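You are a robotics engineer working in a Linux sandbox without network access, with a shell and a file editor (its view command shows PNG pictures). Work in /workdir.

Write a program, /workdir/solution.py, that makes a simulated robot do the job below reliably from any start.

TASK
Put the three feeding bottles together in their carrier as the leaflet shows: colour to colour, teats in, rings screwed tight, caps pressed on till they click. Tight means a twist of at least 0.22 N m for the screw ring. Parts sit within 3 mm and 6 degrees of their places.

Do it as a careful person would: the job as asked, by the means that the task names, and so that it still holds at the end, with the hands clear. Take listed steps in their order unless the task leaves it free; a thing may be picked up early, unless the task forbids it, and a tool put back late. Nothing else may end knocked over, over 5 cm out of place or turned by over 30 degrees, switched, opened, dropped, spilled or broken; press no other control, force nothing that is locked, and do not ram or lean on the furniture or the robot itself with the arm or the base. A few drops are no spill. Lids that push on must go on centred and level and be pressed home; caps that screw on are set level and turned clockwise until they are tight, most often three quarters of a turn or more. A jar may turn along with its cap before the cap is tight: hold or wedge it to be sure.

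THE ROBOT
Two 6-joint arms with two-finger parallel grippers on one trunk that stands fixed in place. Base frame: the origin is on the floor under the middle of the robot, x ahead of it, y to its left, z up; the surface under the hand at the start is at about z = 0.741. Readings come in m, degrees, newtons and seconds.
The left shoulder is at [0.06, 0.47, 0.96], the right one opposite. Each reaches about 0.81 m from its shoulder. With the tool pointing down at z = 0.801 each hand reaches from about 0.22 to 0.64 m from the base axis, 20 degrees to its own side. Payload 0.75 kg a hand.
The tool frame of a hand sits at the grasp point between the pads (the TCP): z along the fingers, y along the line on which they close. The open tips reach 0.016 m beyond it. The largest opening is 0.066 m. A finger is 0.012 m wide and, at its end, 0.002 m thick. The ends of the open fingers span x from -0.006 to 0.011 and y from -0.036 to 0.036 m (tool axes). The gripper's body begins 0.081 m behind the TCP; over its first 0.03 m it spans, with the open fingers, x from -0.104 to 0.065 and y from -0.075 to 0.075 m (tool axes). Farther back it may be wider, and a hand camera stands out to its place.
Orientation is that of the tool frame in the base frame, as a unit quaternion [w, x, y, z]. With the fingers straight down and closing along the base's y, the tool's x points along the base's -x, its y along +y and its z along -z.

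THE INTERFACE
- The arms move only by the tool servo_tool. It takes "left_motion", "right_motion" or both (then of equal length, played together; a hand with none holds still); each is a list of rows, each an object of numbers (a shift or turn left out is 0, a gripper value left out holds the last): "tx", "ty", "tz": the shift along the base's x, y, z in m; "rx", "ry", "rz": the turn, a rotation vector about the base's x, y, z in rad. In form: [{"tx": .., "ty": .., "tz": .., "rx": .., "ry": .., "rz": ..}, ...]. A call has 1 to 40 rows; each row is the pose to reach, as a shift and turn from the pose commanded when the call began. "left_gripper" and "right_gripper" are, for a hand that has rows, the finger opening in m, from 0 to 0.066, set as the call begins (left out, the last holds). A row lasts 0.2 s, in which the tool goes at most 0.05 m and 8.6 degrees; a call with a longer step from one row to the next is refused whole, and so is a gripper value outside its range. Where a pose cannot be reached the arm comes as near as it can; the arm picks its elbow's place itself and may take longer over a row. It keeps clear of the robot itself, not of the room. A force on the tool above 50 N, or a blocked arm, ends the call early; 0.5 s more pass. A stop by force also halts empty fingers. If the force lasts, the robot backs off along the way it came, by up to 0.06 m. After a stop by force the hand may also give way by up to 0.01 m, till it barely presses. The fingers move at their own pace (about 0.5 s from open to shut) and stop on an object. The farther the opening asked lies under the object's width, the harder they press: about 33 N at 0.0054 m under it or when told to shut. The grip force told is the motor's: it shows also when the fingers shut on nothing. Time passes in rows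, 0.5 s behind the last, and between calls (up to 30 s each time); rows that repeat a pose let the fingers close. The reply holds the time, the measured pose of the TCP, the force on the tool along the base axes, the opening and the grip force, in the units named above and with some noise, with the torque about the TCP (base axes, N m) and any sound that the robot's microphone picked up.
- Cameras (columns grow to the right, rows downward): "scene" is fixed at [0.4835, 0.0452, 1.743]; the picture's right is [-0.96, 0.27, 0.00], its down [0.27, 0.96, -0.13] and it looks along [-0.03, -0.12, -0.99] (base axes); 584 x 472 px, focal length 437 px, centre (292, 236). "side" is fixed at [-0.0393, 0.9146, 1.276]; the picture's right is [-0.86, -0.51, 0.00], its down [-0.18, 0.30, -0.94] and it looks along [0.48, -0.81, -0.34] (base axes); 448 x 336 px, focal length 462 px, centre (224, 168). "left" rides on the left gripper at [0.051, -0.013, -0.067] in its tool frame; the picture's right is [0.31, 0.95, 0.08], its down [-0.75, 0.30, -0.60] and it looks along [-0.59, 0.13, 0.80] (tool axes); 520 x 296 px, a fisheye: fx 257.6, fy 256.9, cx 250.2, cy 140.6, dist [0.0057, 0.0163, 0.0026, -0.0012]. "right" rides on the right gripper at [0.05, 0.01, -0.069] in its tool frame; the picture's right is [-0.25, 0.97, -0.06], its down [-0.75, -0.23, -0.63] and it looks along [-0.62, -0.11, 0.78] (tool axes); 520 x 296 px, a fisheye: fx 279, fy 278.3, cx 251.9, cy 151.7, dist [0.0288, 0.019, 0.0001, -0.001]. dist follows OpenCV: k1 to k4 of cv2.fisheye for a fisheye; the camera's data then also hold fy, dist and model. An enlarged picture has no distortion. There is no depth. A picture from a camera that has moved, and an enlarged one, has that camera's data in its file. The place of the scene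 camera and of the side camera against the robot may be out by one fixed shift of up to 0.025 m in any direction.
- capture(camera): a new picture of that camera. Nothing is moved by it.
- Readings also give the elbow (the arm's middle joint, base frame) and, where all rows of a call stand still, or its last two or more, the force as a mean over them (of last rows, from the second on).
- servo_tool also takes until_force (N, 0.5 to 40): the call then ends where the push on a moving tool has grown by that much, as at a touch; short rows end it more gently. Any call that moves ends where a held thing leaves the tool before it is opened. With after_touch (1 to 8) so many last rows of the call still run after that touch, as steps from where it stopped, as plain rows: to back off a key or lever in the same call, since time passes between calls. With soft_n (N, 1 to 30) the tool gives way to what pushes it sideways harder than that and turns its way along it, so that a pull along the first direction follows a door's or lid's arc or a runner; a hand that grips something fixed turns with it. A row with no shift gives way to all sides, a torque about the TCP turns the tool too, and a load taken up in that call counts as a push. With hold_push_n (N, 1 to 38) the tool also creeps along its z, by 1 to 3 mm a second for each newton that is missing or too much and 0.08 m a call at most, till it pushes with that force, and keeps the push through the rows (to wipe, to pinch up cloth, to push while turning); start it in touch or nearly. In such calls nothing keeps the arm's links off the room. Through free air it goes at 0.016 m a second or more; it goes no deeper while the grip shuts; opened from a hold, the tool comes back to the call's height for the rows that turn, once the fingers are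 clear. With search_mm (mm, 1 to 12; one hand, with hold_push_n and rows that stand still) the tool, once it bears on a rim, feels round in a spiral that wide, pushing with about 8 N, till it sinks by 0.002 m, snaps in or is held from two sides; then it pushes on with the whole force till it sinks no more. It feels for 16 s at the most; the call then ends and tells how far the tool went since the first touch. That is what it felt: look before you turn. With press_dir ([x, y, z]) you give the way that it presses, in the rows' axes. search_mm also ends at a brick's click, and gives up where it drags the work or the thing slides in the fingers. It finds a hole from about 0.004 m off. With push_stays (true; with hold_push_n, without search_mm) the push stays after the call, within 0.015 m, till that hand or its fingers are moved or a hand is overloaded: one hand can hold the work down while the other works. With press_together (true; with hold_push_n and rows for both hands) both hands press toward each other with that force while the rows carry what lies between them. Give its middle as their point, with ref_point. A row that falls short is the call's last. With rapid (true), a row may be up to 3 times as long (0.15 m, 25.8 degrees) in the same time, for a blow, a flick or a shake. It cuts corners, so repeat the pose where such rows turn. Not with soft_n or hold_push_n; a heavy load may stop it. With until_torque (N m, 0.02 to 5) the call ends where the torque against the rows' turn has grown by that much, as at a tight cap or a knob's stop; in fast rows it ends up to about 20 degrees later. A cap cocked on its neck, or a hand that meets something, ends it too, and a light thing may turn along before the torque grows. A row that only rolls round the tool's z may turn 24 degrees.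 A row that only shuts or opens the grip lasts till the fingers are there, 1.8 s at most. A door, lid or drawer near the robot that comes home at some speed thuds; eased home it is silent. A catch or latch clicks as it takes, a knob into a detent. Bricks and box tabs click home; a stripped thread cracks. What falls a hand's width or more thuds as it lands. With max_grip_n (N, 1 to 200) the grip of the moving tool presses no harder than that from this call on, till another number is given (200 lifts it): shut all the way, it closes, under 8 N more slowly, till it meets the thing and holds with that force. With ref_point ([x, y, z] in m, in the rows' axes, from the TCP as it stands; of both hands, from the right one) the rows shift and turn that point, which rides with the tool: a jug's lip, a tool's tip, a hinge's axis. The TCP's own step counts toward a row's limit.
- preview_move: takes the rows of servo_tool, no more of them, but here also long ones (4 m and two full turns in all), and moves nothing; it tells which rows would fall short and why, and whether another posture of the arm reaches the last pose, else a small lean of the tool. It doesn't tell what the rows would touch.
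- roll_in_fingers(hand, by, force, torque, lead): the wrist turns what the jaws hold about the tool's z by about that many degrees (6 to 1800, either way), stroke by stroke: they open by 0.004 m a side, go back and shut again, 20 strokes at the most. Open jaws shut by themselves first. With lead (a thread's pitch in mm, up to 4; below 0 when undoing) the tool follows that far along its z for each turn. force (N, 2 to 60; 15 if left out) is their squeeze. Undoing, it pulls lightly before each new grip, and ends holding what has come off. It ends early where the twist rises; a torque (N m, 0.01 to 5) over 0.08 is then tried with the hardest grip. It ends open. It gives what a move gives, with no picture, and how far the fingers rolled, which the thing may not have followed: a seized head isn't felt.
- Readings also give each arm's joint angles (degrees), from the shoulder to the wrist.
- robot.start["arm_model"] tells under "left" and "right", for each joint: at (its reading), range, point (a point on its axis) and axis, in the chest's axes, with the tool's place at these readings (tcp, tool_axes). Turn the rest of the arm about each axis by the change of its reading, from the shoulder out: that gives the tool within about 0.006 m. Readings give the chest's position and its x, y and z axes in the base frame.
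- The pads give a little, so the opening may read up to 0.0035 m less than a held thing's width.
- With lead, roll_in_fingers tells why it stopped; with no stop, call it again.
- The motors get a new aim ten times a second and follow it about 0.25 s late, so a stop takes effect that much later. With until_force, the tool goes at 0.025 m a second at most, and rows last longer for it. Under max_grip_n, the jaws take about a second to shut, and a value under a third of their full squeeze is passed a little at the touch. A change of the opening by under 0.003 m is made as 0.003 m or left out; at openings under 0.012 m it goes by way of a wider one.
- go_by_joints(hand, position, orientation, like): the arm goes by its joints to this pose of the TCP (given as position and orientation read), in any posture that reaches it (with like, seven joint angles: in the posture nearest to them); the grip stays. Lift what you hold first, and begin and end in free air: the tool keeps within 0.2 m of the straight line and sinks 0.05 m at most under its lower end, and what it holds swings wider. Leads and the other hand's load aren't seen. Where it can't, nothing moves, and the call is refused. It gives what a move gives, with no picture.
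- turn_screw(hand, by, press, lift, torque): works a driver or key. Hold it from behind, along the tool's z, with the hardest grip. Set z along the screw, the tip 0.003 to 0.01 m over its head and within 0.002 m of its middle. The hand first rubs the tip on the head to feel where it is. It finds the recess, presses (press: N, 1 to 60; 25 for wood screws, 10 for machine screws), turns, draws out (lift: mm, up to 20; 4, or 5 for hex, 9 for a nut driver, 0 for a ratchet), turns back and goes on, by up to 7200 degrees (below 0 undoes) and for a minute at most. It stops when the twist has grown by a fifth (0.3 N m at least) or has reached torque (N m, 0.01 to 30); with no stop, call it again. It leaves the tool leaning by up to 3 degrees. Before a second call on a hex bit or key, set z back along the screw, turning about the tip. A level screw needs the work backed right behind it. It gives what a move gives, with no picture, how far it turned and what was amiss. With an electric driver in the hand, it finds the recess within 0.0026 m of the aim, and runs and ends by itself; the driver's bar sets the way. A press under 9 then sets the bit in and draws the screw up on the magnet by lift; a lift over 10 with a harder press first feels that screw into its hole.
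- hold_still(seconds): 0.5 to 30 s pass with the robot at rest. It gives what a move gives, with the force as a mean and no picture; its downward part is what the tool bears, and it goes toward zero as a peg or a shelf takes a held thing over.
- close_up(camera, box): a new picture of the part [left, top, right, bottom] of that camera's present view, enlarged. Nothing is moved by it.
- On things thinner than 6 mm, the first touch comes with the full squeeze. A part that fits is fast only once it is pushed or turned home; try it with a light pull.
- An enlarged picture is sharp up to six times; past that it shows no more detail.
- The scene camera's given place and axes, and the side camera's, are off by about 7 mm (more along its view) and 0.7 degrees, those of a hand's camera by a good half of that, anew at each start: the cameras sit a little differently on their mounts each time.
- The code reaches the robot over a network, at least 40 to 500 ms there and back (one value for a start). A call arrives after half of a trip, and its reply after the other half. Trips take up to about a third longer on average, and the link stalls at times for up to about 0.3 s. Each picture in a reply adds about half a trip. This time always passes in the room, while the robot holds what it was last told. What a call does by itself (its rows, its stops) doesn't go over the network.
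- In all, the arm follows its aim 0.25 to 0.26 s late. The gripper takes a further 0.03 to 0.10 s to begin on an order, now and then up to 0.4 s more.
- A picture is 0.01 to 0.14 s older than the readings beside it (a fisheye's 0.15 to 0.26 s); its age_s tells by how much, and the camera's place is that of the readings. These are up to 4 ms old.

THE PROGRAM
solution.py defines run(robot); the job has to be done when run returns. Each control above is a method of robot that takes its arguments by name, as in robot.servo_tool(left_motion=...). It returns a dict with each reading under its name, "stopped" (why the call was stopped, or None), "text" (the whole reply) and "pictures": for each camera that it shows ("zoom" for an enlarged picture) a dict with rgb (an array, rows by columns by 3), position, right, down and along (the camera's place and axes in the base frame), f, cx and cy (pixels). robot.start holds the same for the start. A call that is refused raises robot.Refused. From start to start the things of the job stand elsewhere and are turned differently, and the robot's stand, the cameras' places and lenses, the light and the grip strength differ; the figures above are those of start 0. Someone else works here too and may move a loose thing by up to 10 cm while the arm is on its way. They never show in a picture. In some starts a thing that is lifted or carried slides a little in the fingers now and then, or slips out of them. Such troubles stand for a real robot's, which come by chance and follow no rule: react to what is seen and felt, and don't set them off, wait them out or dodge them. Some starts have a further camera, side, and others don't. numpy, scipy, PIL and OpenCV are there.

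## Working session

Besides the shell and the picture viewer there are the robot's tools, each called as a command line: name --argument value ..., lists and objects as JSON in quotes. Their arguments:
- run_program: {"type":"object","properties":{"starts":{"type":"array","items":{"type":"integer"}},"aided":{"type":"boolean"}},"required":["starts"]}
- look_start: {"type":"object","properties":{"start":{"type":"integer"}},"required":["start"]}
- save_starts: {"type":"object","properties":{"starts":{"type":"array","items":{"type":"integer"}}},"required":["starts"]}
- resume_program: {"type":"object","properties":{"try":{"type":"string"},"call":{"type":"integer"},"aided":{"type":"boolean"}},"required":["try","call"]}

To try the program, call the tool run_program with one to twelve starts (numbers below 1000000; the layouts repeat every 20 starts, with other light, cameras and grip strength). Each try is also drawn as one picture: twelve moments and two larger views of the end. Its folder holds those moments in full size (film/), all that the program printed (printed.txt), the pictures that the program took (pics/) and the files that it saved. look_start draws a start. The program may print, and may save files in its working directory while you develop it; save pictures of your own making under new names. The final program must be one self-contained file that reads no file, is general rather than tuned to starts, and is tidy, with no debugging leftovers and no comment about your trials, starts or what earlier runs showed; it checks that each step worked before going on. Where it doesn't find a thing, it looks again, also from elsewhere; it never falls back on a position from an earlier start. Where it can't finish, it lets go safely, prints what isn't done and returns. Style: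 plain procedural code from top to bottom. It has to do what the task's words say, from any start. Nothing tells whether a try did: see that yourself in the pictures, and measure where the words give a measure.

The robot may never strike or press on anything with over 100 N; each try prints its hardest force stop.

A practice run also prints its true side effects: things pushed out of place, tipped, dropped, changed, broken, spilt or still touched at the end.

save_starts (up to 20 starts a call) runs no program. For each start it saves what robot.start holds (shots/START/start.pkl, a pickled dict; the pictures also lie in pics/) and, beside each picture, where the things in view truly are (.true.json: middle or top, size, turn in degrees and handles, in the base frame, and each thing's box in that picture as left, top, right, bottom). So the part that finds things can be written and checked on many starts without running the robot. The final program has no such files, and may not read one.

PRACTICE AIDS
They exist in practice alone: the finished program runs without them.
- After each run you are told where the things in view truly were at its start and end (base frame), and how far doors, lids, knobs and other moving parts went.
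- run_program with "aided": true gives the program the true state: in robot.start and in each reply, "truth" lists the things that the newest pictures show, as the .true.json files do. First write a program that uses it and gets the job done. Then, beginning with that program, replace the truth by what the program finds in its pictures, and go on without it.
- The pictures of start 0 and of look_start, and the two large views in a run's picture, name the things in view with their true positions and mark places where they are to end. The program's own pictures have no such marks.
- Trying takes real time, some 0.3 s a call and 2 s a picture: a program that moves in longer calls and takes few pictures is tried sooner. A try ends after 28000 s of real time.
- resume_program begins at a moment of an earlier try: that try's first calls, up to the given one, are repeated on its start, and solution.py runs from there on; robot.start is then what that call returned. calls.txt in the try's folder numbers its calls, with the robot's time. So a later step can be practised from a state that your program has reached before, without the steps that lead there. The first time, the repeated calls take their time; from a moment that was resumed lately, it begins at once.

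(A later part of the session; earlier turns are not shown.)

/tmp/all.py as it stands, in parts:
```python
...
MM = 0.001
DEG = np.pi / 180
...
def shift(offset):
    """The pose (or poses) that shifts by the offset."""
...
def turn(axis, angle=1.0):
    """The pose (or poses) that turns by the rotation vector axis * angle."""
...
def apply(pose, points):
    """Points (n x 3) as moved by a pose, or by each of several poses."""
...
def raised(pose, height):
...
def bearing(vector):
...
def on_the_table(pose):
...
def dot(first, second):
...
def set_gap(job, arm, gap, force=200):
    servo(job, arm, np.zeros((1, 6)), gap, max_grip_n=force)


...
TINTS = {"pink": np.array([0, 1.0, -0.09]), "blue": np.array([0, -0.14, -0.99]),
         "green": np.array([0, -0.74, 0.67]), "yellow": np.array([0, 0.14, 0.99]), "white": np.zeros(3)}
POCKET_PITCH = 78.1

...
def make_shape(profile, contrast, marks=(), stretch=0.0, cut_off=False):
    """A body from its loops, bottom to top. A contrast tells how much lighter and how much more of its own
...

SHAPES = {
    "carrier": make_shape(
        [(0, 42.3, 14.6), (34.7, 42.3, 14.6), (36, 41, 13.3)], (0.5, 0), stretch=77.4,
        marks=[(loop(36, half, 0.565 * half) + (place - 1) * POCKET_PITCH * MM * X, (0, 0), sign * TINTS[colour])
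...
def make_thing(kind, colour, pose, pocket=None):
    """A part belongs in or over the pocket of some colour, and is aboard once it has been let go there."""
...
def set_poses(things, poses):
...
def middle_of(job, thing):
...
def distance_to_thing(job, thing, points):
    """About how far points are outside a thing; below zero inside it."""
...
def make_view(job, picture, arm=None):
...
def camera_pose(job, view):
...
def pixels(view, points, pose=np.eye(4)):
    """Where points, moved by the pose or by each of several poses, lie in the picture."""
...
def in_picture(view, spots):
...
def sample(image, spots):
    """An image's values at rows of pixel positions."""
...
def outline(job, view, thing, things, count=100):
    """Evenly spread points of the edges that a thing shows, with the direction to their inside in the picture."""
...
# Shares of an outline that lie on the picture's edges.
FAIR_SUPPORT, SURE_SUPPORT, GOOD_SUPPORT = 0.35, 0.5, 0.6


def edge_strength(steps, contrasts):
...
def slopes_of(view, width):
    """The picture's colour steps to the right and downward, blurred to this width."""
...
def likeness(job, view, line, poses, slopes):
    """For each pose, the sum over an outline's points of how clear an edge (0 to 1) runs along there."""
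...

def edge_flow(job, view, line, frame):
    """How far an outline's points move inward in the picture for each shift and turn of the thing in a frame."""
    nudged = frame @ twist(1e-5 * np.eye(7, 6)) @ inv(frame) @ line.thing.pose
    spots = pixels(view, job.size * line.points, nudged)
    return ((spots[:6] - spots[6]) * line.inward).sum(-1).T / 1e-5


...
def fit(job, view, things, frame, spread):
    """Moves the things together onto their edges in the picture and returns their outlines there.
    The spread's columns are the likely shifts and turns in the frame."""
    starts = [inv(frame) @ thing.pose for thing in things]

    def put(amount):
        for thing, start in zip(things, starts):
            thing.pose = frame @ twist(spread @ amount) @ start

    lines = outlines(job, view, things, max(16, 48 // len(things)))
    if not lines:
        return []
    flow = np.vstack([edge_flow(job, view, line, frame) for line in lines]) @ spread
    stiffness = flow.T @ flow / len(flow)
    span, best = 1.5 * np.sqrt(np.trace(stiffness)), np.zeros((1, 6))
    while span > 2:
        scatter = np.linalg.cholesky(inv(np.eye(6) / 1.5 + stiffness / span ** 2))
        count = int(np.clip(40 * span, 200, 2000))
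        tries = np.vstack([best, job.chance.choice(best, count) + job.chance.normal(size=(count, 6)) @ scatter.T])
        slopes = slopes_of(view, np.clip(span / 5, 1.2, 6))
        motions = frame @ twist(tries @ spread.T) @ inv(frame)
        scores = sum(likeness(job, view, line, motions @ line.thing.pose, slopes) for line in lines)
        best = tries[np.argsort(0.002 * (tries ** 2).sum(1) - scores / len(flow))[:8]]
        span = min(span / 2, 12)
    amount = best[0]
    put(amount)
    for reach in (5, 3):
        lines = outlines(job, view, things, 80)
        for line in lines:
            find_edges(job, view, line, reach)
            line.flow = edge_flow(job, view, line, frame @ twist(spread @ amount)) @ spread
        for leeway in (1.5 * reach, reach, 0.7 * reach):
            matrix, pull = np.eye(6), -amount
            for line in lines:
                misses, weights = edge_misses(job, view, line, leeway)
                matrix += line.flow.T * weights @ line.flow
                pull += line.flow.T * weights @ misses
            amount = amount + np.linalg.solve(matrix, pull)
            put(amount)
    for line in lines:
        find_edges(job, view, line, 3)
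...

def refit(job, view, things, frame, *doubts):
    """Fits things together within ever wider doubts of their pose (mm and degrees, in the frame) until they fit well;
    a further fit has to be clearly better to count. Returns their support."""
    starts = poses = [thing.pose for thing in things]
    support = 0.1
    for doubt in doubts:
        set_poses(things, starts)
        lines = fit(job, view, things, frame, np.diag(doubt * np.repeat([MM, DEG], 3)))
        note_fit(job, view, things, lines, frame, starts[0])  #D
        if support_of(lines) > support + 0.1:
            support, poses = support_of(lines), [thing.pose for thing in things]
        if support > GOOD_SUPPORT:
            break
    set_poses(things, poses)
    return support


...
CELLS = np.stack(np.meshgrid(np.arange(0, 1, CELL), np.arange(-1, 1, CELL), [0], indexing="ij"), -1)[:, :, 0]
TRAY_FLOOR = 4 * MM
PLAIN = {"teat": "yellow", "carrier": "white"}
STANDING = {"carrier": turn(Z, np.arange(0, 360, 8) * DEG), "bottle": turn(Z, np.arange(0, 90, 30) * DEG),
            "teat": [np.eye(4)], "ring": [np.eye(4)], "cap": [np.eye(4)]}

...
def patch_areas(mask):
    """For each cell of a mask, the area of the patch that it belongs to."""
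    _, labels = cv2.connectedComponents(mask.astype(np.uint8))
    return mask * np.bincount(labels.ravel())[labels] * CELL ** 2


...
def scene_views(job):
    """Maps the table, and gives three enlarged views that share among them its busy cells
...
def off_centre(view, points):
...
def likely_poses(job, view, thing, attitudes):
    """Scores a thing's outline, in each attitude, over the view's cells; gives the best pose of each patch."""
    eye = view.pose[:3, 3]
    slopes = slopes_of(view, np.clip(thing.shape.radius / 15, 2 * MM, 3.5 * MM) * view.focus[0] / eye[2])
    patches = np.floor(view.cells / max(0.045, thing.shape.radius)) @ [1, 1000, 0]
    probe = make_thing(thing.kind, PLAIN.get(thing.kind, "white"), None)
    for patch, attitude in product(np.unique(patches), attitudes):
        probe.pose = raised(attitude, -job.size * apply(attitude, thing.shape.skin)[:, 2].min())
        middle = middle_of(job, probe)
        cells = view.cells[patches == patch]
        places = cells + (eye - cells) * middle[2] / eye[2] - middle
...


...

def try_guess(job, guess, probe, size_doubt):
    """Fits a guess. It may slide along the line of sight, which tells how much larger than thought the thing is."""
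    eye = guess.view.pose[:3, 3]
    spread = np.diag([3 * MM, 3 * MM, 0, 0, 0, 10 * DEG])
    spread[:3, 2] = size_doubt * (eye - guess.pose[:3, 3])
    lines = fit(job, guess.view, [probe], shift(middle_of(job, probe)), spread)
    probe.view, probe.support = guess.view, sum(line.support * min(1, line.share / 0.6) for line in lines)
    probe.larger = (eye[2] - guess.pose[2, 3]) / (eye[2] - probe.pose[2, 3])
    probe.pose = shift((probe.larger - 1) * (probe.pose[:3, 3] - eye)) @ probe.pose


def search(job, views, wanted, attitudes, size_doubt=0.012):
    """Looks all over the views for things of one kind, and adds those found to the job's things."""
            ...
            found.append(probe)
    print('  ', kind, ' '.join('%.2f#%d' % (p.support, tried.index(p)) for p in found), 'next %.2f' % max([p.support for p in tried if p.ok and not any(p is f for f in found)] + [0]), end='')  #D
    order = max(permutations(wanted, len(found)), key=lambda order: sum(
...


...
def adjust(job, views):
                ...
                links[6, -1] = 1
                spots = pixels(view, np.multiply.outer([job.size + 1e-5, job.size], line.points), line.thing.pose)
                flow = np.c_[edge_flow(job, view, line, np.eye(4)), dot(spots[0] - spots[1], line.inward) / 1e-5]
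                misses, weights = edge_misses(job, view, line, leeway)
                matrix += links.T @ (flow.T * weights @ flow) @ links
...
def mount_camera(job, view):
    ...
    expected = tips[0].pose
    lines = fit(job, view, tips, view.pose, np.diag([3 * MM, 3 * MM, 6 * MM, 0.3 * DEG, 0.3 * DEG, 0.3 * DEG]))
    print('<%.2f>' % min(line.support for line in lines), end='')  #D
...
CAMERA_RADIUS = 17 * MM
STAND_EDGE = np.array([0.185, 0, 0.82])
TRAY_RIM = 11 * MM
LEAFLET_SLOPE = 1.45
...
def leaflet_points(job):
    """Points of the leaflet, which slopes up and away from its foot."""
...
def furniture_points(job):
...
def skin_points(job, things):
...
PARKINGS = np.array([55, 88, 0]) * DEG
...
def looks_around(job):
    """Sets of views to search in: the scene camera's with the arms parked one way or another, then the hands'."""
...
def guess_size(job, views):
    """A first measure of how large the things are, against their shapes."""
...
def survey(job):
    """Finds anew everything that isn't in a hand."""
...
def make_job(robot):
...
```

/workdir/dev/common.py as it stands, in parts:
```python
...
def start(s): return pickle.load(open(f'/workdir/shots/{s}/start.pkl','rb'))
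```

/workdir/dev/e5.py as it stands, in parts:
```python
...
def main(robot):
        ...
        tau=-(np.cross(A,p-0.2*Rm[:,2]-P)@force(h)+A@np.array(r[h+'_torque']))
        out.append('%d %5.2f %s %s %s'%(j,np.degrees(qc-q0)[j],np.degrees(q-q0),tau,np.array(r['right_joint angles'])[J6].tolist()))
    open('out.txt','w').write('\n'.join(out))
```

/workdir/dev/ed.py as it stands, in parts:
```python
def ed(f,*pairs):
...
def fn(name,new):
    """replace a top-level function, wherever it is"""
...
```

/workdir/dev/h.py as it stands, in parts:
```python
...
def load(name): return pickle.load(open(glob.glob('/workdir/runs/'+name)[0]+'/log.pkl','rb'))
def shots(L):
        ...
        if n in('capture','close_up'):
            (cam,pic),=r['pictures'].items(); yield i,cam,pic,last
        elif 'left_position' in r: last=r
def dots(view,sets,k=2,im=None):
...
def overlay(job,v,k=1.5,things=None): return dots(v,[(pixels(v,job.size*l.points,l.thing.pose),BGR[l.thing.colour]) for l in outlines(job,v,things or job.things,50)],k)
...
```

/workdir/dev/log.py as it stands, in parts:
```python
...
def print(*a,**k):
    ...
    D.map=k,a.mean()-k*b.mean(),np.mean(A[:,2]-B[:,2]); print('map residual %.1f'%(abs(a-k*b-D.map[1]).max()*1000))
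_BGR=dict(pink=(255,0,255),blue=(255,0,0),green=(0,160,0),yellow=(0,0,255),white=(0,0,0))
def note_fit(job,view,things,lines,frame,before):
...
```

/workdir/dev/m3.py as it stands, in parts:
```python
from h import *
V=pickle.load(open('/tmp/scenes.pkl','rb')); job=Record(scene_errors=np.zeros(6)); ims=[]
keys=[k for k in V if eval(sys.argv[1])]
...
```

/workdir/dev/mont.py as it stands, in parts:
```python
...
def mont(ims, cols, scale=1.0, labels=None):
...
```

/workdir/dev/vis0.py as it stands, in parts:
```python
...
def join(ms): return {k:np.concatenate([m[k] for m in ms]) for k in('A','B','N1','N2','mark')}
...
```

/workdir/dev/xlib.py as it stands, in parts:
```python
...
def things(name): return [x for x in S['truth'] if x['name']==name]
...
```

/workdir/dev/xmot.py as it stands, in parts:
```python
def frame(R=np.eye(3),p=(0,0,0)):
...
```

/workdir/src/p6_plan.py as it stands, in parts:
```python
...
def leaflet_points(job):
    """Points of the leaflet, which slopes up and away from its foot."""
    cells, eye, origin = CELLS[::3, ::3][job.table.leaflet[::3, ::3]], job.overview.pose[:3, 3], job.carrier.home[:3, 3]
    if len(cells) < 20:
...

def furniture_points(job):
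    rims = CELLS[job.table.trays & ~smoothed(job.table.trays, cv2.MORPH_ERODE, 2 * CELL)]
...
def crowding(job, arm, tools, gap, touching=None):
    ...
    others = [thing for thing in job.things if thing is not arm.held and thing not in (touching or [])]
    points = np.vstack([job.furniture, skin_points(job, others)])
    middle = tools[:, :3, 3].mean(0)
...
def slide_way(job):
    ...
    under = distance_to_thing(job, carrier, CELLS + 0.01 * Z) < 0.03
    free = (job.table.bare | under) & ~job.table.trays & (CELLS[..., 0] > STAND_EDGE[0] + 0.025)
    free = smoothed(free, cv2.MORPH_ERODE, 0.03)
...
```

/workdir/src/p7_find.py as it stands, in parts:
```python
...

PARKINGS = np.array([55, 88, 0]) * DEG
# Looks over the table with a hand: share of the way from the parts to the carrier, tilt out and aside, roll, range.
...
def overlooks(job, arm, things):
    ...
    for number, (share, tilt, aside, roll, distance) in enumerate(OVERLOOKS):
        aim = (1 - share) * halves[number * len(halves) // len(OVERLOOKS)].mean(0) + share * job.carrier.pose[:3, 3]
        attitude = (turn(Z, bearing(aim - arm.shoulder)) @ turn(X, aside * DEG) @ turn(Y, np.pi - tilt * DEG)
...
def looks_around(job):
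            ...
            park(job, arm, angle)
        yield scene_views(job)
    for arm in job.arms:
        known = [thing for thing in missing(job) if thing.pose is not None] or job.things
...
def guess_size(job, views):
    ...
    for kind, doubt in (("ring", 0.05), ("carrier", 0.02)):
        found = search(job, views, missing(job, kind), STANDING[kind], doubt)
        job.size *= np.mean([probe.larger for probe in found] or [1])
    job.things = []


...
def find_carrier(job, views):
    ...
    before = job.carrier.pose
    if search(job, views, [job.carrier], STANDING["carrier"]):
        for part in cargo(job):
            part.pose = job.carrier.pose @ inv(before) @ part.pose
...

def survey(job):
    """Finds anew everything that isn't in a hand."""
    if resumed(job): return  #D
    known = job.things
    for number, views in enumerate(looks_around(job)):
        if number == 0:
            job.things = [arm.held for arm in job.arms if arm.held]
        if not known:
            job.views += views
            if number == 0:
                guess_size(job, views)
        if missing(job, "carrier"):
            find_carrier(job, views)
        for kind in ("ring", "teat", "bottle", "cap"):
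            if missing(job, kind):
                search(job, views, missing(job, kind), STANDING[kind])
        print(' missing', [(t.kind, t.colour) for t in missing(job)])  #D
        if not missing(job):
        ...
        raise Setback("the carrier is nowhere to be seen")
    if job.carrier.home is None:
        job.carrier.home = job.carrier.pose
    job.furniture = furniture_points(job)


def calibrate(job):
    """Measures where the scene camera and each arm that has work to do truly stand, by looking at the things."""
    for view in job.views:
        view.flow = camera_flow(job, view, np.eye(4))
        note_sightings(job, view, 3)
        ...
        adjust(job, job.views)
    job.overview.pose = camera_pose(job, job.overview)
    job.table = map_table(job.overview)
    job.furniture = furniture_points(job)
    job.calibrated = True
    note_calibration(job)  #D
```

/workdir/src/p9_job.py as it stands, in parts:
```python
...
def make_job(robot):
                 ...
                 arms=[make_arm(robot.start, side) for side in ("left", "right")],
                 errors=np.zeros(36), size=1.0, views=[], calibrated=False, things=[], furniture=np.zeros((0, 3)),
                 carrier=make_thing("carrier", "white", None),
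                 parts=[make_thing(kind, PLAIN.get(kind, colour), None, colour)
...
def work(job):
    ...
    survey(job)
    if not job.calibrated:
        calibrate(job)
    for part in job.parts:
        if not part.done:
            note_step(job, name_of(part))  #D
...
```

View /workdir/v/a.png

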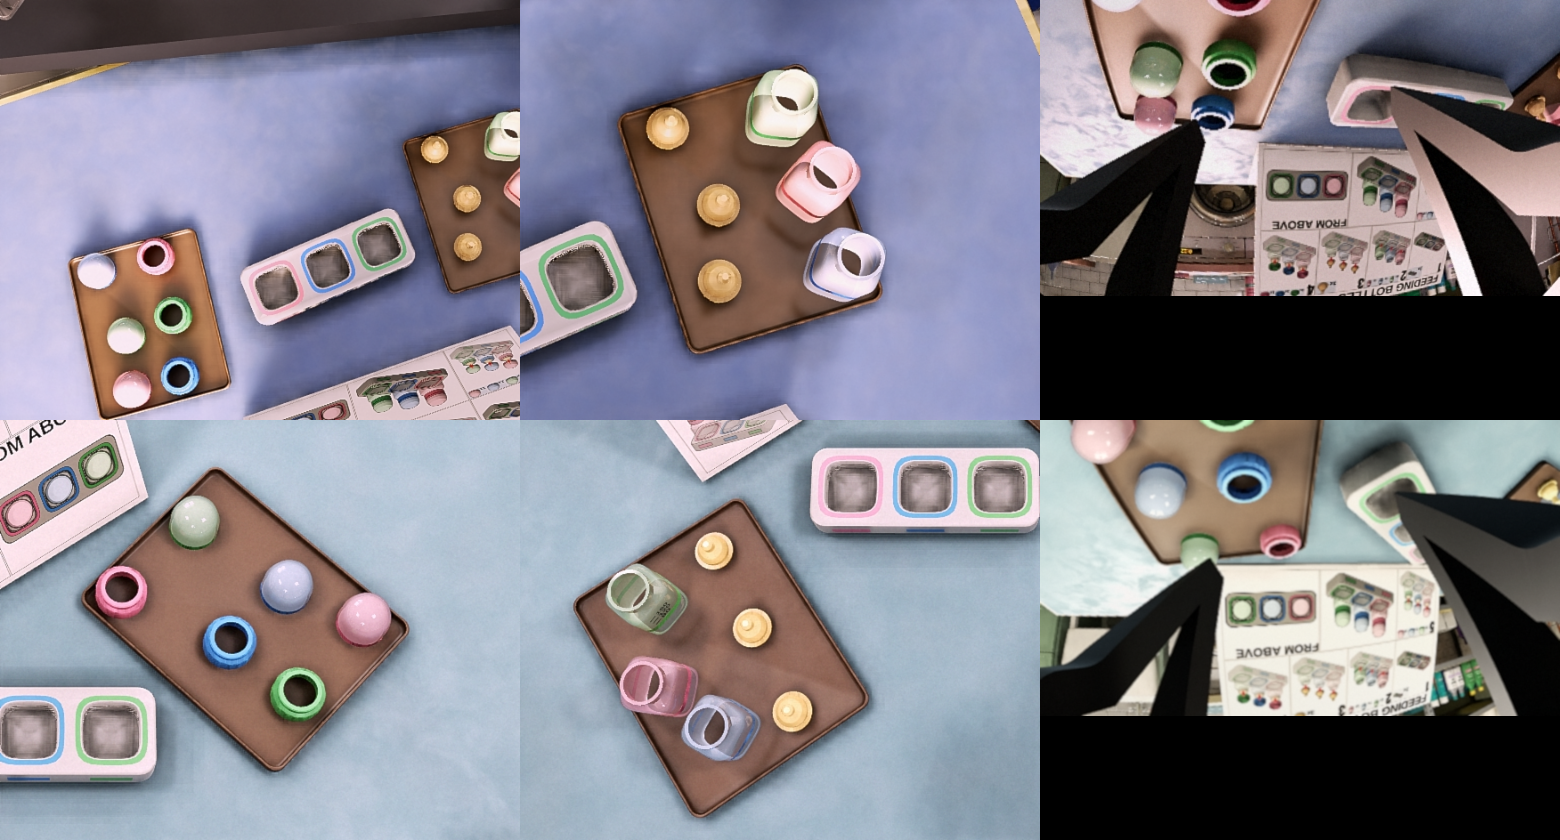

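```bash
cd /workdir && python3 - <<'E'
import sys; sys.path.insert(0,'dev')
from ed import *
fn('twist','''
def twist(values):
    """The pose (or poses) from a shift, a rotation vector and, where given, stretches along x, y and z."""
    pose = shift(values[..., :3]) @ turn(values[..., 3:6])
    pose[..., :values.shape[-1] - 6] *= 1 + values[..., None, 6:]
    return pose


def unstretched(pose):
    return pose / np.r_[norm(pose[:3, :3], axis=0), 1]
''')
ed('p2','''"yellow": np.array([0, 0.14, 0.99]), "white": np.zeros(3)}''','''"yellow": np.array([0, 0.14, 0.99]),
         "brown": np.array([0, 0.45, 0.89]), "white": np.zeros(3)}''',
'''SHAPES = {
''','''SHAPES = {
    "tray": make_shape([(0, 101.5, 9), (11.5, 101.5, 9)], (-0.7, 0.5), stretch=23.5),
''')
fn('edge_flow','''
def edge_flow(job, view, line, frame, spread):
    """How far an outline's points move inward in the picture for each of the spread's twists in a frame."""
    nudged = frame @ twist(1e-5 * np.vstack([spread.T, 0 * spread.T[0]])) @ inv(frame) @ line.thing.pose
    spots = pixels(view, job.size * line.points, nudged)
    return dot(spots[:-1] - spots[-1], line.inward).T / 1e-5
''')
ed('p3',"The spread's columns are the likely shifts and turns in the frame.","The spread's columns are the likely twists in the frame.",
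'''    starts = [inv(frame) @ thing.pose for thing in things]
''','''    starts, unity = [inv(frame) @ thing.pose for thing in things], np.eye(len(spread.T))
''',
'edge_flow(job, view, line, frame) for line in lines]) @ spread','edge_flow(job, view, line, frame, spread) for line in lines])',
'np.zeros((1, 6))','0 * unity[:1]','inv(np.eye(6) / 1.5','inv(unity / 1.5',
'''        tries = np.vstack([best, job.chance.choice(best, count) + job.chance.normal(size=(count, 6)) @ scatter.T])
''','''        jumps = job.chance.normal(size=(count, len(unity))) @ scatter.T
        tries = np.vstack([best, job.chance.choice(best, count) + jumps])
''','frame @ twist(spread @ amount)) @ spread','frame @ twist(spread @ amount), spread)',
'matrix, pull = np.eye(6), -amount','matrix, pull = unity.copy(), -amount',
'''    """Fits things together within ever wider doubts of their pose (mm and degrees, in the frame) until they fit well;
    a further fit has to be clearly better to count. Returns their support."""''',
'''    """Fits things together within ever wider doubts (mm, degrees and percent of stretch, in the frame) until they
    fit well; a further fit has to be clearly better to count. Returns their support."""''',
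'np.diag(doubt * np.repeat([MM, DEG], 3)))','spread_of(doubt))',
'def refit(','''def spread_of(doubt):
    return np.diag(doubt * np.repeat([MM, DEG, 0.01], 3)[:len(doubt)])


def refit(''')
ed('p5','''                flow = np.c_[edge_flow(job, view, line, np.eye(4)), dot(spots[0] - spots[1], line.inward) / 1e-5]
''','''                flow = np.c_[edge_flow(job, view, line, np.eye(4), np.eye(6)),
                             edge_flow(job, view, line, line.thing.pose, GROWTH)]
''','''                spots = pixels(view, np.multiply.outer([job.size + 1e-5, job.size], line.points), line.thing.pose)
''','',"np.diag([3 * MM, 3 * MM, 6 * MM, 0.3 * DEG, 0.3 * DEG, 0.3 * DEG])","spread_of([3, 3, 6, 0.3, 0.3, 0.3])")
ed('p3','FAIR_SUPPORT, SURE_SUPPORT, GOOD_SUPPORT = 0.35, 0.5, 0.6\n','FAIR_SUPPORT, SURE_SUPPORT, GOOD_SUPPORT = 0.35, 0.5, 0.6\nGROWTH = np.repeat([[0], [0], [1]], 3, axis=0)\n')
ed('p4','PLAIN = {"teat": "yellow", "carrier": "white"}','PLAIN = {"teat": "yellow", "carrier": "white", "tray": "brown"}',
'''STANDING = {"carrier": turn(Z, np.arange(0, 360, 8) * DEG), "bottle": turn(Z, np.arange(0, 90, 30) * DEG),
            "teat"''','''STANDING = {"tray": turn(Z, np.arange(0, 180, 6) * DEG), "carrier": turn(Z, np.arange(0, 360, 8) * DEG),
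            "bottle": turn(Z, np.arange(0, 90, 30) * DEG), "teat"''',
'np.clip(thing.shape.radius / 15, 2 * MM, 3.5 * MM)','max(thing.shape.radius / 35, 2 * MM)')
fn('try_guess','''
def try_guess(job, guess, probe, size_doubt):
    """Fits a guess, which also tells how much larger than thought the thing is. A tray keeps its own measures."""
    tray = probe.kind == "tray"
    spread = np.c_[spread_of([3, 3, 0, 0, 0, 10, 3 * tray, 3 * tray, 0]), size_doubt * GROWTH]
    lines = fit(job, guess.view, [probe], on_the_table(probe.pose @ shift(job.size * probe.shape.height / 2 * Z)), spread)
    probe.view, probe.support = guess.view, sum(line.support * min(1, line.share / 0.6) for line in lines)
    probe.larger = norm(probe.pose[:3, 2])
    probe.pose = probe.pose if tray else unstretched(probe.pose)
''')
E
cat > dev/m5.py <<'E'
from h import *
import json
V=pickle.load(open('/tmp/scenes.pkl','rb')); ims=[]; st=pickle.load(open('shots/300/start.pkl','rb'))
for k in [k for k in V if eval(sys.argv[1])]:
    job=make_job(Record(start=st)); v=make_view(job,V[k]); c=CELLS[::2,::2].reshape(-1,3); v.cells=c[(off_centre(v,c)<.45)&(c[:,0]>.2)&(norm(c,axis=1)<.9)]
    trays=[make_thing('tray','brown',None) for _ in 'ab']; t=time.time(); print(k,end=''); f=search(job,[v],trays,STANDING['tray'],0)
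    tr=[x['size'] for x in json.load(open('shots/%s/pics/000_scene.true.json'%k))['things'] if 'tray' in x['name']][:1] if k[0]!='r' else []
    print(' %.1fs'%(time.time()-t),*[(norm(p.pose[:3,:2],axis=0)*[250,203]-(1000*np.array(tr[0][1::-1]) if tr else 0)).round(0) for p in f])
    im=overlay(job,v,1); cv2.putText(im,k,(2,28),0,1,(0,255,255),2); ims.append(cv2.resize(im,(290,230),interpolation=cv2.INTER_AREA))
cv2.imwrite('v/a.png',mont(ims,5))
E
sed -i 's/BGR=dict(pink/BGR=dict(brown=(0,255,255),pink/' dev/h.py dev/log.py; python3 dev/m5.py "(k[0]=='3' and len(k)==3)"
```

```text
300Traceback (most recent call last):
  File "/workdir/dev/m5.py", line 6, in <module>
    trays=[make_thing('tray','brown',None) for _ in 'ab']; t=time.time(); print(k,end=''); f=search(job,[v],trays,STANDING['tray'],0)
                                                                                             ~~~~~~^^^^^^^^^^^^^^^^^^^^^^^^^^^^^^^^^^
  File "/tmp/all.py", line 755, in search
    guesses = [guess for view in views for guess in likely_poses(job, view, wanted[0], attitudes)]
                                                    ~~~~~~~~~~~~^^^^^^^^^^^^^^^^^^^^^^^^^^^^^^^^^
  File "/tmp/all.py", line 724, in likely_poses
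    poses = shift(places + np.outer(floor_at(job, places + middle), Z)) @ probe.pose
                                    ~~~~~~~~^^^^^^^^^^^^^^^^^^^^^^
  File "/tmp/all.py", line 676, in floor_at
    return TRAY_FLOOR * at_cells(job.table.trays, point)
                                 ^^^^^^^^^
AttributeError: 'types.SimpleNamespace' object has no attribute 'table'
```

```bash
cd /workdir && cat > src/p4_survey.py <<'E'


# ---------------------------------------------------------------- the table as the scene camera sees it

CELL = 5 * MM
CELLS = np.stack(np.meshgrid(np.arange(0, 1, CELL), np.arange(-1, 1, CELL), [0], indexing="ij"), -1)[:, :, 0]
STAND_EDGE = np.array([0.185, 0, 0.82])
TRAY_FLOOR = 4 * MM
PLAIN = {"teat": "yellow", "carrier": "white", "tray": "brown"}
STANDING = {"tray": turn(Z, np.arange(0, 180, 6) * DEG), "carrier": turn(Z, np.arange(0, 360, 8) * DEG),
            "bottle": turn(Z, np.arange(0, 90, 30) * DEG), "teat": [np.eye(4)], "ring": [np.eye(4)], "cap": [np.eye(4)]}


def smoothed(mask, operation, diameter):
    disc = cv2.getStructuringElement(cv2.MORPH_ELLIPSE, (round(diameter / CELL) | 1,) * 2)
    return cv2.morphologyEx(mask.astype(np.uint8), operation, disc) > 0


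def at_cells(layer, points):
    rows, columns, _ = np.moveaxis(np.round((points - CELLS[0, 0]) / CELL).astype(int), -1, 0)
    return layer[rows.clip(0, layer.shape[0] - 1), columns.clip(0, layer.shape[1] - 1)]


def patch_areas(mask):
    """For each cell of a mask, the area of the patch that it belongs to."""
    _, labels = cv2.connectedComponents(mask.astype(np.uint8))
    return mask * np.bincount(labels.ravel())[labels] * CELL ** 2


def distance_to_feet(job, things, points):
    """How far points, seen from above, are outside the nearest of some things that stand on the table."""
    return np.min([np.ones(points.shape[:-1]),
                   *(distance_to_thing(job, thing, points * [1, 1, 0] + 6 * MM * Z) for thing in things)], axis=0)


def floor_at(job, points):
    return TRAY_FLOOR * (distance_to_feet(job, job.trays, points) < 0)


def missing(job, kind=None):
    return [thing for thing in [job.carrier, *job.parts] if thing not in job.things and kind in (None, thing.kind)]


def map_table(job, view):
    """Which cells of the table's plane show bare table (bluish, or part of the largest patch without edges),
    the leaflet, or something that is worth a closer look."""
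    spots = pixels(view, CELLS)
    seen = in_picture(view, spots) & (CELLS[..., 0] > STAND_EDGE[0])
    rgb = sample(cv2.GaussianBlur(view.rgb, (0, 0), 1), spots) * seen[..., None] + 0.02
    rgb /= np.median(rgb[rgb.min(-1) >= np.percentile(rgb.min(-1), 98)], axis=0)
    steps = cv2.morphologyEx(rgb, cv2.MORPH_GRADIENT, np.ones((3, 3))).max(-1)
    calm = patch_areas(smoothed(seen & (steps < 0.07), cv2.MORPH_OPEN, 0.03))
    coolness = np.log(rgb[..., 1] * rgb[..., 2] / rgb[..., 0] ** 2) * (rgb.max(-1) > 0.2)
    blue = smoothed(coolness > 0.35 * max(np.median(coolness[calm == calm.max()]), 0.2), cv2.MORPH_OPEN, 0.01)
    bare = patch_areas(blue | (calm == calm.max())) > 0.01
    known = distance_to_feet(job, job.trays + [job.carrier] * (job.carrier.pose is not None), CELLS) < 0.02
    beyond = smoothed(~bare & ~known, cv2.MORPH_OPEN, 0.13)
    edges = smoothed((steps > 0.1) & ~smoothed(beyond, cv2.MORPH_DILATE, 0.05), cv2.MORPH_CLOSE, 0.04)
    busy = smoothed(smoothed(edges, cv2.MORPH_OPEN, 0.035) | known, cv2.MORPH_DILATE, 0.04)
    leaflet = patch_areas(smoothed(beyond & (calm < 0.01) & (rgb.min(-1) > 0.55), cv2.MORPH_OPEN, 0.01)) > 0.01
    for thing in missing(job):
        if thing.pose is not None:
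            busy |= (norm(CELLS - middle_of(job, thing) * [1, 1, 0], axis=-1) < 0.13) & (calm < 0.01) & ~leaflet
    return Record(bare=bare, busy=busy & seen, leaflet=leaflet)


def off_centre(view, points):
    return abs(pixels(view, points) / view.extent - 0.5).max(-1)


def look_from_above(job):
    """Finds the trays in the scene camera's whole picture, and maps the table."""
    job.overview = view = make_view(job, job.robot.capture(camera="scene")["pictures"]["scene"])
    cells = np.vstack(CELLS[::2, ::2])
    view.cells = cells[(off_centre(view, cells) < 0.5) & (cells[:, 0] > STAND_EDGE[0]) & (norm(cells, axis=1) < 1)]
    found = search(job, [view], "tray", 2, STANDING["tray"] / np.r_[3 * [job.size], 1], 0)
    job.trays = (found + [tray for tray in job.trays if not overlaps(job, tray, found)])[:2]
    job.table = map_table(job, view)


def enlarged_views(job):
    """Enlarged views of the scene camera, which share the table's busy cells among them."""
    whole, cells, views = job.overview, CELLS[job.table.busy], []
    half = whole.extent / whole.extent.min() * min(0.2 * whole.focus[0] / whole.pose[2, 3], whole.extent.min() / 2)
    left = pixels(whole, cells[::7])
    while len(left) > 8 and len(views) < 6:
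        middles = np.clip(left[::3], half, whole.extent - half)
        margins = (abs(left - middles[:, None]) / half).max(-1)
        best = np.argmax(np.clip(1 - (margins / 0.85) ** 4, 0, 1).sum(1))
        box = [int(side) for side in np.r_[middles[best] - half, middles[best] + half]]
        views.append(make_view(job, job.robot.close_up(camera="scene", box=box)["pictures"]["zoom"]))
        left = left[margins[best] > 0.85]
    margins = np.array([off_centre(view, cells) for view in views])
    for view, margin in zip(views, margins):
        view.cells = cells[margin <= np.minimum(margins.min(0), 0.5)]
    return views


def likely_poses(job, view, kind, attitudes):
    """Scores a shape's outline, in each attitude, over the view's cells; gives the best pose of each patch."""
    eye, probe = view.pose[:3, 3], make_thing(kind, PLAIN.get(kind, "white"), None)
    slopes = slopes_of(view, max(probe.shape.radius / 35, 2 * MM) * view.focus[0] / eye[2])
    patches = np.floor(view.cells / max(0.045, probe.shape.radius)) @ [1, 1000, 0]
    for patch, attitude in product(np.unique(patches), attitudes):
        probe.pose = raised(attitude, -job.size * apply(attitude, probe.shape.skin)[:, 2].min())
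        middle = middle_of(job, probe)
        cells = view.cells[patches == patch]
        places = cells + (eye - cells) * middle[2] / eye[2] - middle
        poses = shift(places + np.outer(floor_at(job, places + middle) * (kind != "tray"), Z)) @ probe.pose
        probe.pose = poses[len(poses) // 2]
        line = outline(job, view, probe, [probe], 32 + 8 * len(probe.shape.marks))
        if line.share > 0.4:
            scores = likeness(job, view, line, poses, slopes) / len(line.points)
            yield Record(score=scores.max(), pose=poses[scores.argmax()], view=view)


def overlaps(job, thing, others):
    return sum(distance_to_thing(job, other, middle_of(job, thing)[None])[0] < 8 * MM for other in others)


def try_guess(job, view, probe, size_doubt):
    """Fits a guess, which also tells how much larger than thought the thing is. A tray keeps its own measures."""
    tray = probe.kind == "tray"
    frame = shift(middle_of(job, probe) * [1, 1, 0]) @ turn(Z, bearing(probe.pose[:3, 0]))
    spread = np.c_[spread_of([3, 3, 0, 0, 0, 10, 3 * tray, 3 * tray, 0]), size_doubt * GROWTH]
    lines = fit(job, view, [probe], frame, spread)
    probe.view, probe.support = view, sum(line.support * min(1, line.share / 0.6) for line in lines)
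    probe.larger = norm(probe.pose[:3, 2])
    probe.pose = probe.pose if tray else unstretched(probe.pose)


def search(job, views, kind, count, attitudes, size_doubt=0.012):
    """Looks all over the views for so many things of one kind."""
    guesses = [guess for view in views for guess in likely_poses(job, view, kind, attitudes)]
    taken, tried, found = job.things * (kind != "tray"), [], []
    for guess in sorted(guesses, key=lambda guess: -guess.score):
        probe = make_thing(kind, PLAIN.get(kind, "white"), guess.pose)
        certain = [other for other in tried if other.support > SURE_SUPPORT + 0.2]
        if len(certain) == count or len(tried) == 15 * count:
            break
        if not overlaps(job, probe, taken + certain) and overlaps(job, probe, tried) < 3:
            try_guess(job, guess.view, probe, size_doubt)
            tried.append(probe)
    for probe in sorted(tried, key=lambda probe: -probe.support):
        probe.ok = not overlaps(job, probe, found)  #D
        if len(found) < count and probe.support > SURE_SUPPORT and not overlaps(job, probe, found):
            found.append(probe)
    print('  ', kind, ' '.join('%.2f#%d' % (p.support, tried.index(p)) for p in found), 'next %.2f' % max([p.support for p in tried if p.ok and not any(p is f for f in found)] + [0]), end='')  #D
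    return found


def colour_match(job, thing, colour):
    """How much of this colour a thing shows in the view in which it was found."""
    spots = pixels(thing.view, job.size * thing.shape.skin * [0.85, 0.85, 1], thing.pose)
    return np.median(sample(thing.view.lab, spots[None])[0], axis=0) @ TINTS[colour]


def find_missing(job, views, kind, attitudes):
    """Searches for the missing things of one kind, tells them apart by colour and adds them to the job's things."""
    wanted = missing(job, kind)
    found = search(job, views, kind, len(wanted), attitudes) if wanted else []
    order = max(permutations(wanted, len(found)), key=lambda order: sum(
        colour_match(job, probe, thing.colour) for probe, thing in zip(found, order)))
    set_poses(order, [probe.pose for probe in found])
    job.things += order
E
python3 - <<'E'
import sys; sys.path.insert(0,'/workdir/dev')
from ed import *
ed('p6','STAND_EDGE = np.array([0.185, 0, 0.82])\n','')
E
cat > dev/m5.py <<'E'
from h import *
import json
V=pickle.load(open('/tmp/scenes.pkl','rb')); ims=[]; st=pickle.load(open('shots/300/start.pkl','rb')); out=[]
import io,contextlib
for k in [k for k in V if eval(sys.argv[1])]:
    boxes=[]
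    job=make_job(Record(start=st,capture=lambda camera:{'pictures':{'scene':V[k]}},close_up=lambda camera,box:(boxes.append(box),{'pictures':{'zoom':V[k]}})[1])); t=time.time()
    f=io.StringIO()
    with contextlib.redirect_stdout(f): look_from_above(job)
    enlarged_views(job); v=job.overview
    tr=[x['size'] for x in json.load(open('shots/%s/pics/000_scene.true.json'%k))['things'] if 'tray' in x['name']][:1] if k[0]!='r' else []
    out.append('%s %s %s'%(k,f.getvalue()[8:].replace('0.','.').replace('next ','/'),''.join(str((norm(p.pose[:3,:2],axis=0)*[250,203]-(1000*np.array(tr[0][1::-1]))).round(0).astype(int)) for p in job.trays if tr)))
    im=(v.rgb[...,::-1]*255).astype(np.uint8).copy(); im=dots(v,[(pixels(v,CELLS[::2,::2][job.table.busy[::2,::2]]),(0,255,0)),(pixels(v,CELLS[::3,::3][job.table.leaflet[::3,::3]]),(255,0,255))]+[(pixels(v,skin_points(job,job.trays)),(0,0,255))],1,im)
    for b in boxes: cv2.rectangle(im,b[:2],b[2:],(0,255,255),2)
    cv2.putText(im,k,(2,28),0,1,(0,255,255),2); ims.append(cv2.resize(im,(290,230),interpolation=cv2.INTER_AREA))
print('; '.join(out),'%.1fs'%(time.time()-t))
cv2.imwrite('v/a.png',mont(ims[:25],5)); cv2.imwrite('v/b.png',mont(ims[-25:],5))
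E
python3 dev/m5.py "(k[0]=='3' and len(k)==3) or k[:2]=='r2' or k=='r16'"
```

```text
Traceback (most recent call last):
  File "/workdir/dev/m5.py", line 9, in <module>
    with contextlib.redirect_stdout(f): look_from_above(job)
                                        ~~~~~~~~~~~~~~~^^^^^
  File "/tmp/all.py", line 694, in look_from_above
    found = search(job, [view], "tray", 2, STANDING["tray"] / np.r_[3 * [job.size], 1], 0)
  File "/tmp/all.py", line 752, in search
    guesses = [guess for view in views for guess in likely_poses(job, view, kind, attitudes)]
                                                    ~~~~~~~~~~~~^^^^^^^^^^^^^^^^^^^^^^^^^^^^
  File "/tmp/all.py", line 727, in likely_poses
    poses = shift(places + np.outer(floor_at(job, places + middle) * (kind != "tray"), Z)) @ probe.pose
                                    ~~~~~~~~^^^^^^^^^^^^^^^^^^^^^^
  File "/tmp/all.py", line 655, in floor_at
    return TRAY_FLOOR * (distance_to_feet(job, job.trays, points) < 0)
                                               ^^^^^^^^^
AttributeError: 'types.SimpleNamespace' object has no attribute 'trays'
```

View /workdir/v/b.png

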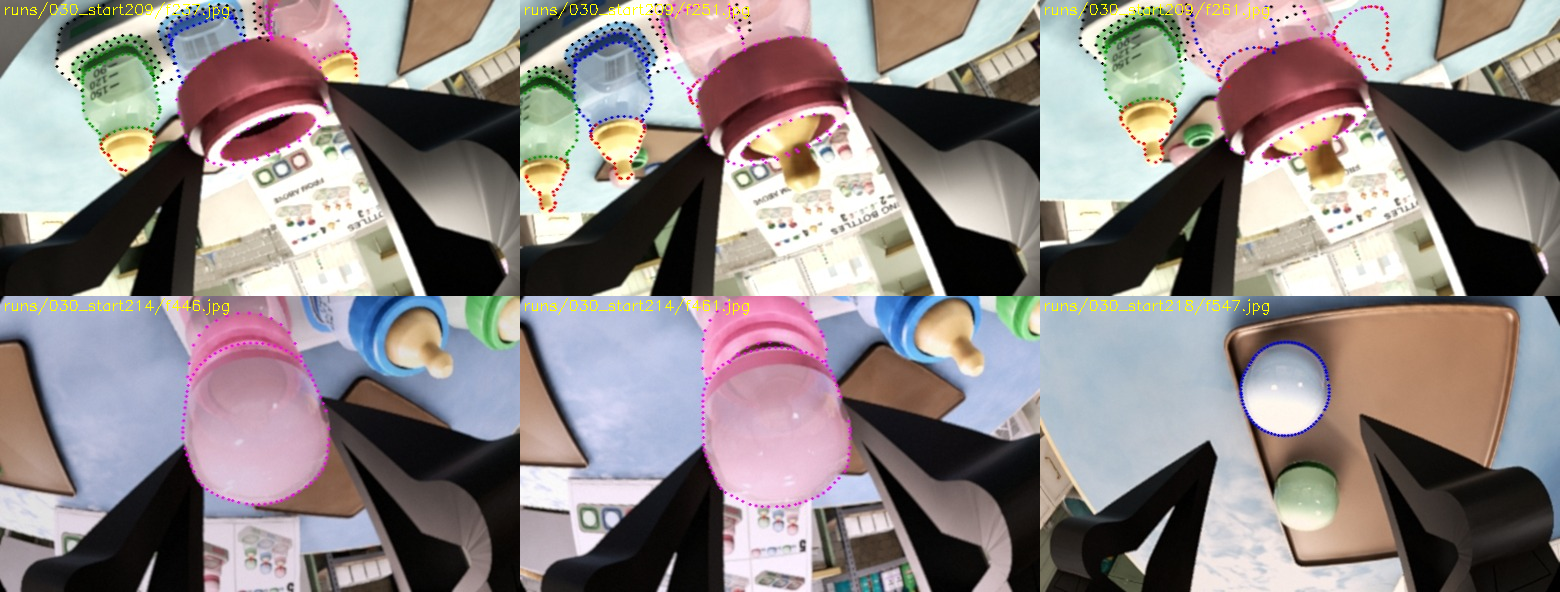

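```bash
cd /workdir && python3 - <<'E'
import sys; sys.path.insert(0,'/workdir/dev')
from ed import *
ed('p9','things=[], furniture=np.zeros((0, 3)),\n                 carrier','things=[], trays=[],\n                 leaflet=np.zeros((0, 3)), carrier',
'''    survey(job)
    if not job.calibrated:
        calibrate(job)
''','''    if not job.calibrated:
        calibrate(job, survey(job))
    survey(job)
''')
fn('furniture_points','')
ed('p6','np.vstack([job.furniture, skin_points(job, others)])','np.vstack([job.leaflet, skin_points(job, job.trays + others)])',
' & ~job.table.trays & (',' & (floor_at(job, CELLS) == 0) & (','job.carrier.home[:3, 3]','job.carrier.pose[:3, 3]')
ed('p7','''        yield scene_views(job)
''','''        look_from_above(job)
        if len(job.trays) == 2 or angle == PARKINGS[-1]:
            yield enlarged_views(job)
''','np.array([55, 88, 0]) * DEG','np.array([55, 88, 0, 50]) * DEG',
'''        found = search(job, views, missing(job, kind), STANDING[kind], doubt)
        job.size *= np.mean([probe.larger for probe in found] or [1])
    job.things = []
''','''        found = search(job, views, kind, len(missing(job, kind)), STANDING[kind], doubt)
        job.size *= np.mean([probe.larger for probe in found] or [1])
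''','''    if search(job, views, [job.carrier], STANDING["carrier"]):
''','''    find_missing(job, views, "carrier", STANDING["carrier"])
    if job.carrier in job.things:
''','''            if missing(job, kind):
                search(job, views, missing(job, kind), STANDING[kind])
''','''            find_missing(job, views, kind, STANDING[kind])
''','''    if job.carrier.home is None:
        job.carrier.home = job.carrier.pose
    job.furniture = furniture_points(job)


def calibrate(job):''','''    if job.carrier.home is None:
        job.leaflet = leaflet_points(job)
    return seen


def calibrate(job, views):''',
'''    """Finds anew everything that isn't in a hand."""''','''    """Finds anew everything that isn't in a hand; returns the views that it took."""''',
'''    known = job.things
    for number, views in enumerate(looks_around(job)):
        if number == 0:
            job.things = [arm.held for arm in job.arms if arm.held]
        if not known:
            job.views += views
            if number == 0:
                guess_size(job, views)
''','''    seen = []
    for views in looks_around(job):
        if not seen:
            job.things = [arm.held for arm in job.arms if arm.held]
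        if not (seen or job.calibrated):
            guess_size(job, views)
        seen += views
''','''    for view in job.views:
        view.flow =''','''    job.views = views
    for view in job.views:
        view.flow =''','''    job.overview.pose = camera_pose(job, job.overview)
    job.table = map_table(job.overview)
    job.furniture = furniture_points(job)
''','')
E
python3 dev/m5.py "(k[0]=='3' and len(k)==3) or k[:2]=='r2' or k=='r16'"
```

```text
300 .87#0 .74#1 /.00 [-4 -3][-5  1]; 301 .84#0 .74#1 /.00 [-2 -2][-3  3]; 302 .68#0 /.50 [-1 -2]; 303 .91#0 .74#1 /.00 [-9 -9][ -8 -10]; 304 .83#1 .80#0 /.00 [-2 -3][-9 -3]; 305 .93#0 .86#1 /.00 [-5 -6][-6 -6]; 306 .92#1 .91#0 /.00 [0 1][-2 -3]; 307 .92#0 .80#1 /.00 [-4 -3][-5 -5]; 308 .86#0 .81#1 /.00 [-6 -7][-7 -7]; 309 .91#0 .66#3 /.40 [-3 -4][-2 -1]; 310 .91#1 .87#0 /.00 [-7 -6][-6 -5]; 311 .94#0 .89#1 /.00 [-8 -7][-8 -7]; 312 .94#0 .72#1 /.00 [-6 -4][-7 -5]; 313 .75#0 .73#1 /.00 [-1 -1][-2 -3]; 314 .85#1 .82#0 /.00 [-2 -2][-2 -3]; 315 .89#0 .73#1 /.00 [-3 -3][-2 -2]; 316 .82#0 .64#3 /.61 [-7 -4][-3 -9]; 317 .90#0 .82#1 /.00 [-3 -5][-1 -1]; 318 .91#0 .84#1 /.00 [-5 -3][-4 -1]; 319 .87#0 .72#3 /.69 [-6 -7][-15   5]; 320 .86#0 .75#2 /.54 [-3 -5][-3 -4]; 321 .90#1 .88#0 /.00 [-1 -1][-4 -5]; 322 .71#2 .70#1 /.00 [-1 -1][-1  0]; 323 .87#0 .78#1 /.00 [ 3 -7][-6 -6]; 324 .91#0 .83#1 /.00 [-4 -4][-3 -5]; 325 .92#0 .75#1 /.00 [-6 -7][ 2 -7]; 326 .74#1 .73#2 /.57 [-1 -3][-5 -4]; 327 .93#0 .77#1 /.00 [-6 -4][-6 -8]; 328 .91#0 .82#2 /.00 [-6 -7][-7 -8]; 329 .81#0 .72#1 /.00 [-6 -7][ 2 -5]; 330 .95#0 .83#1 /.00 [ -8 -10][-7 -7]; 331 .96#0 .81#1 /.00 [-8 -9][-10  -9]; 332 .95#0 .75#2 /.00 [-8 -9][-7 -6]; 333 .94#0 .76#1 /.00 [-3 -3][ 4 11]; 334 .84#1 .82#0 /.00 [-3 -5][-4 -4]; 335 .95#0 .63#1 /.45 [-6 -5][-6 -5]; 336 .90#0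 .72#1 /.00 [-5 -5][-5 -4]; 337 .82#0 .75#1 /.00 [-4 -4][-4 -3]; 338 .91#0 .85#1 /.00 [-4 -4][-3 -2]; 339 .93#0 .77#1 /.00 [-7 -6][-8 -3]; r16 .90#0 .73#1 /.00 ; r209 .89#0 .78#1 /.00 ; r210 .95#0 .85#1 /.00 ; r211 .96#0 .89#1 /.00 ; r212 .95#0 .91#1 /.00 ; r213 .91#0 .73#1 /.00 ; r214 .95#0 .91#1 /.00 ; r215 .89#0 .75#1 /.00 ; r217 .90#0 .81#1 /.00 ; r218 .92#0 .70#1 /.00 ; r219 .91#1 .82#0 /.00  2.6s
```

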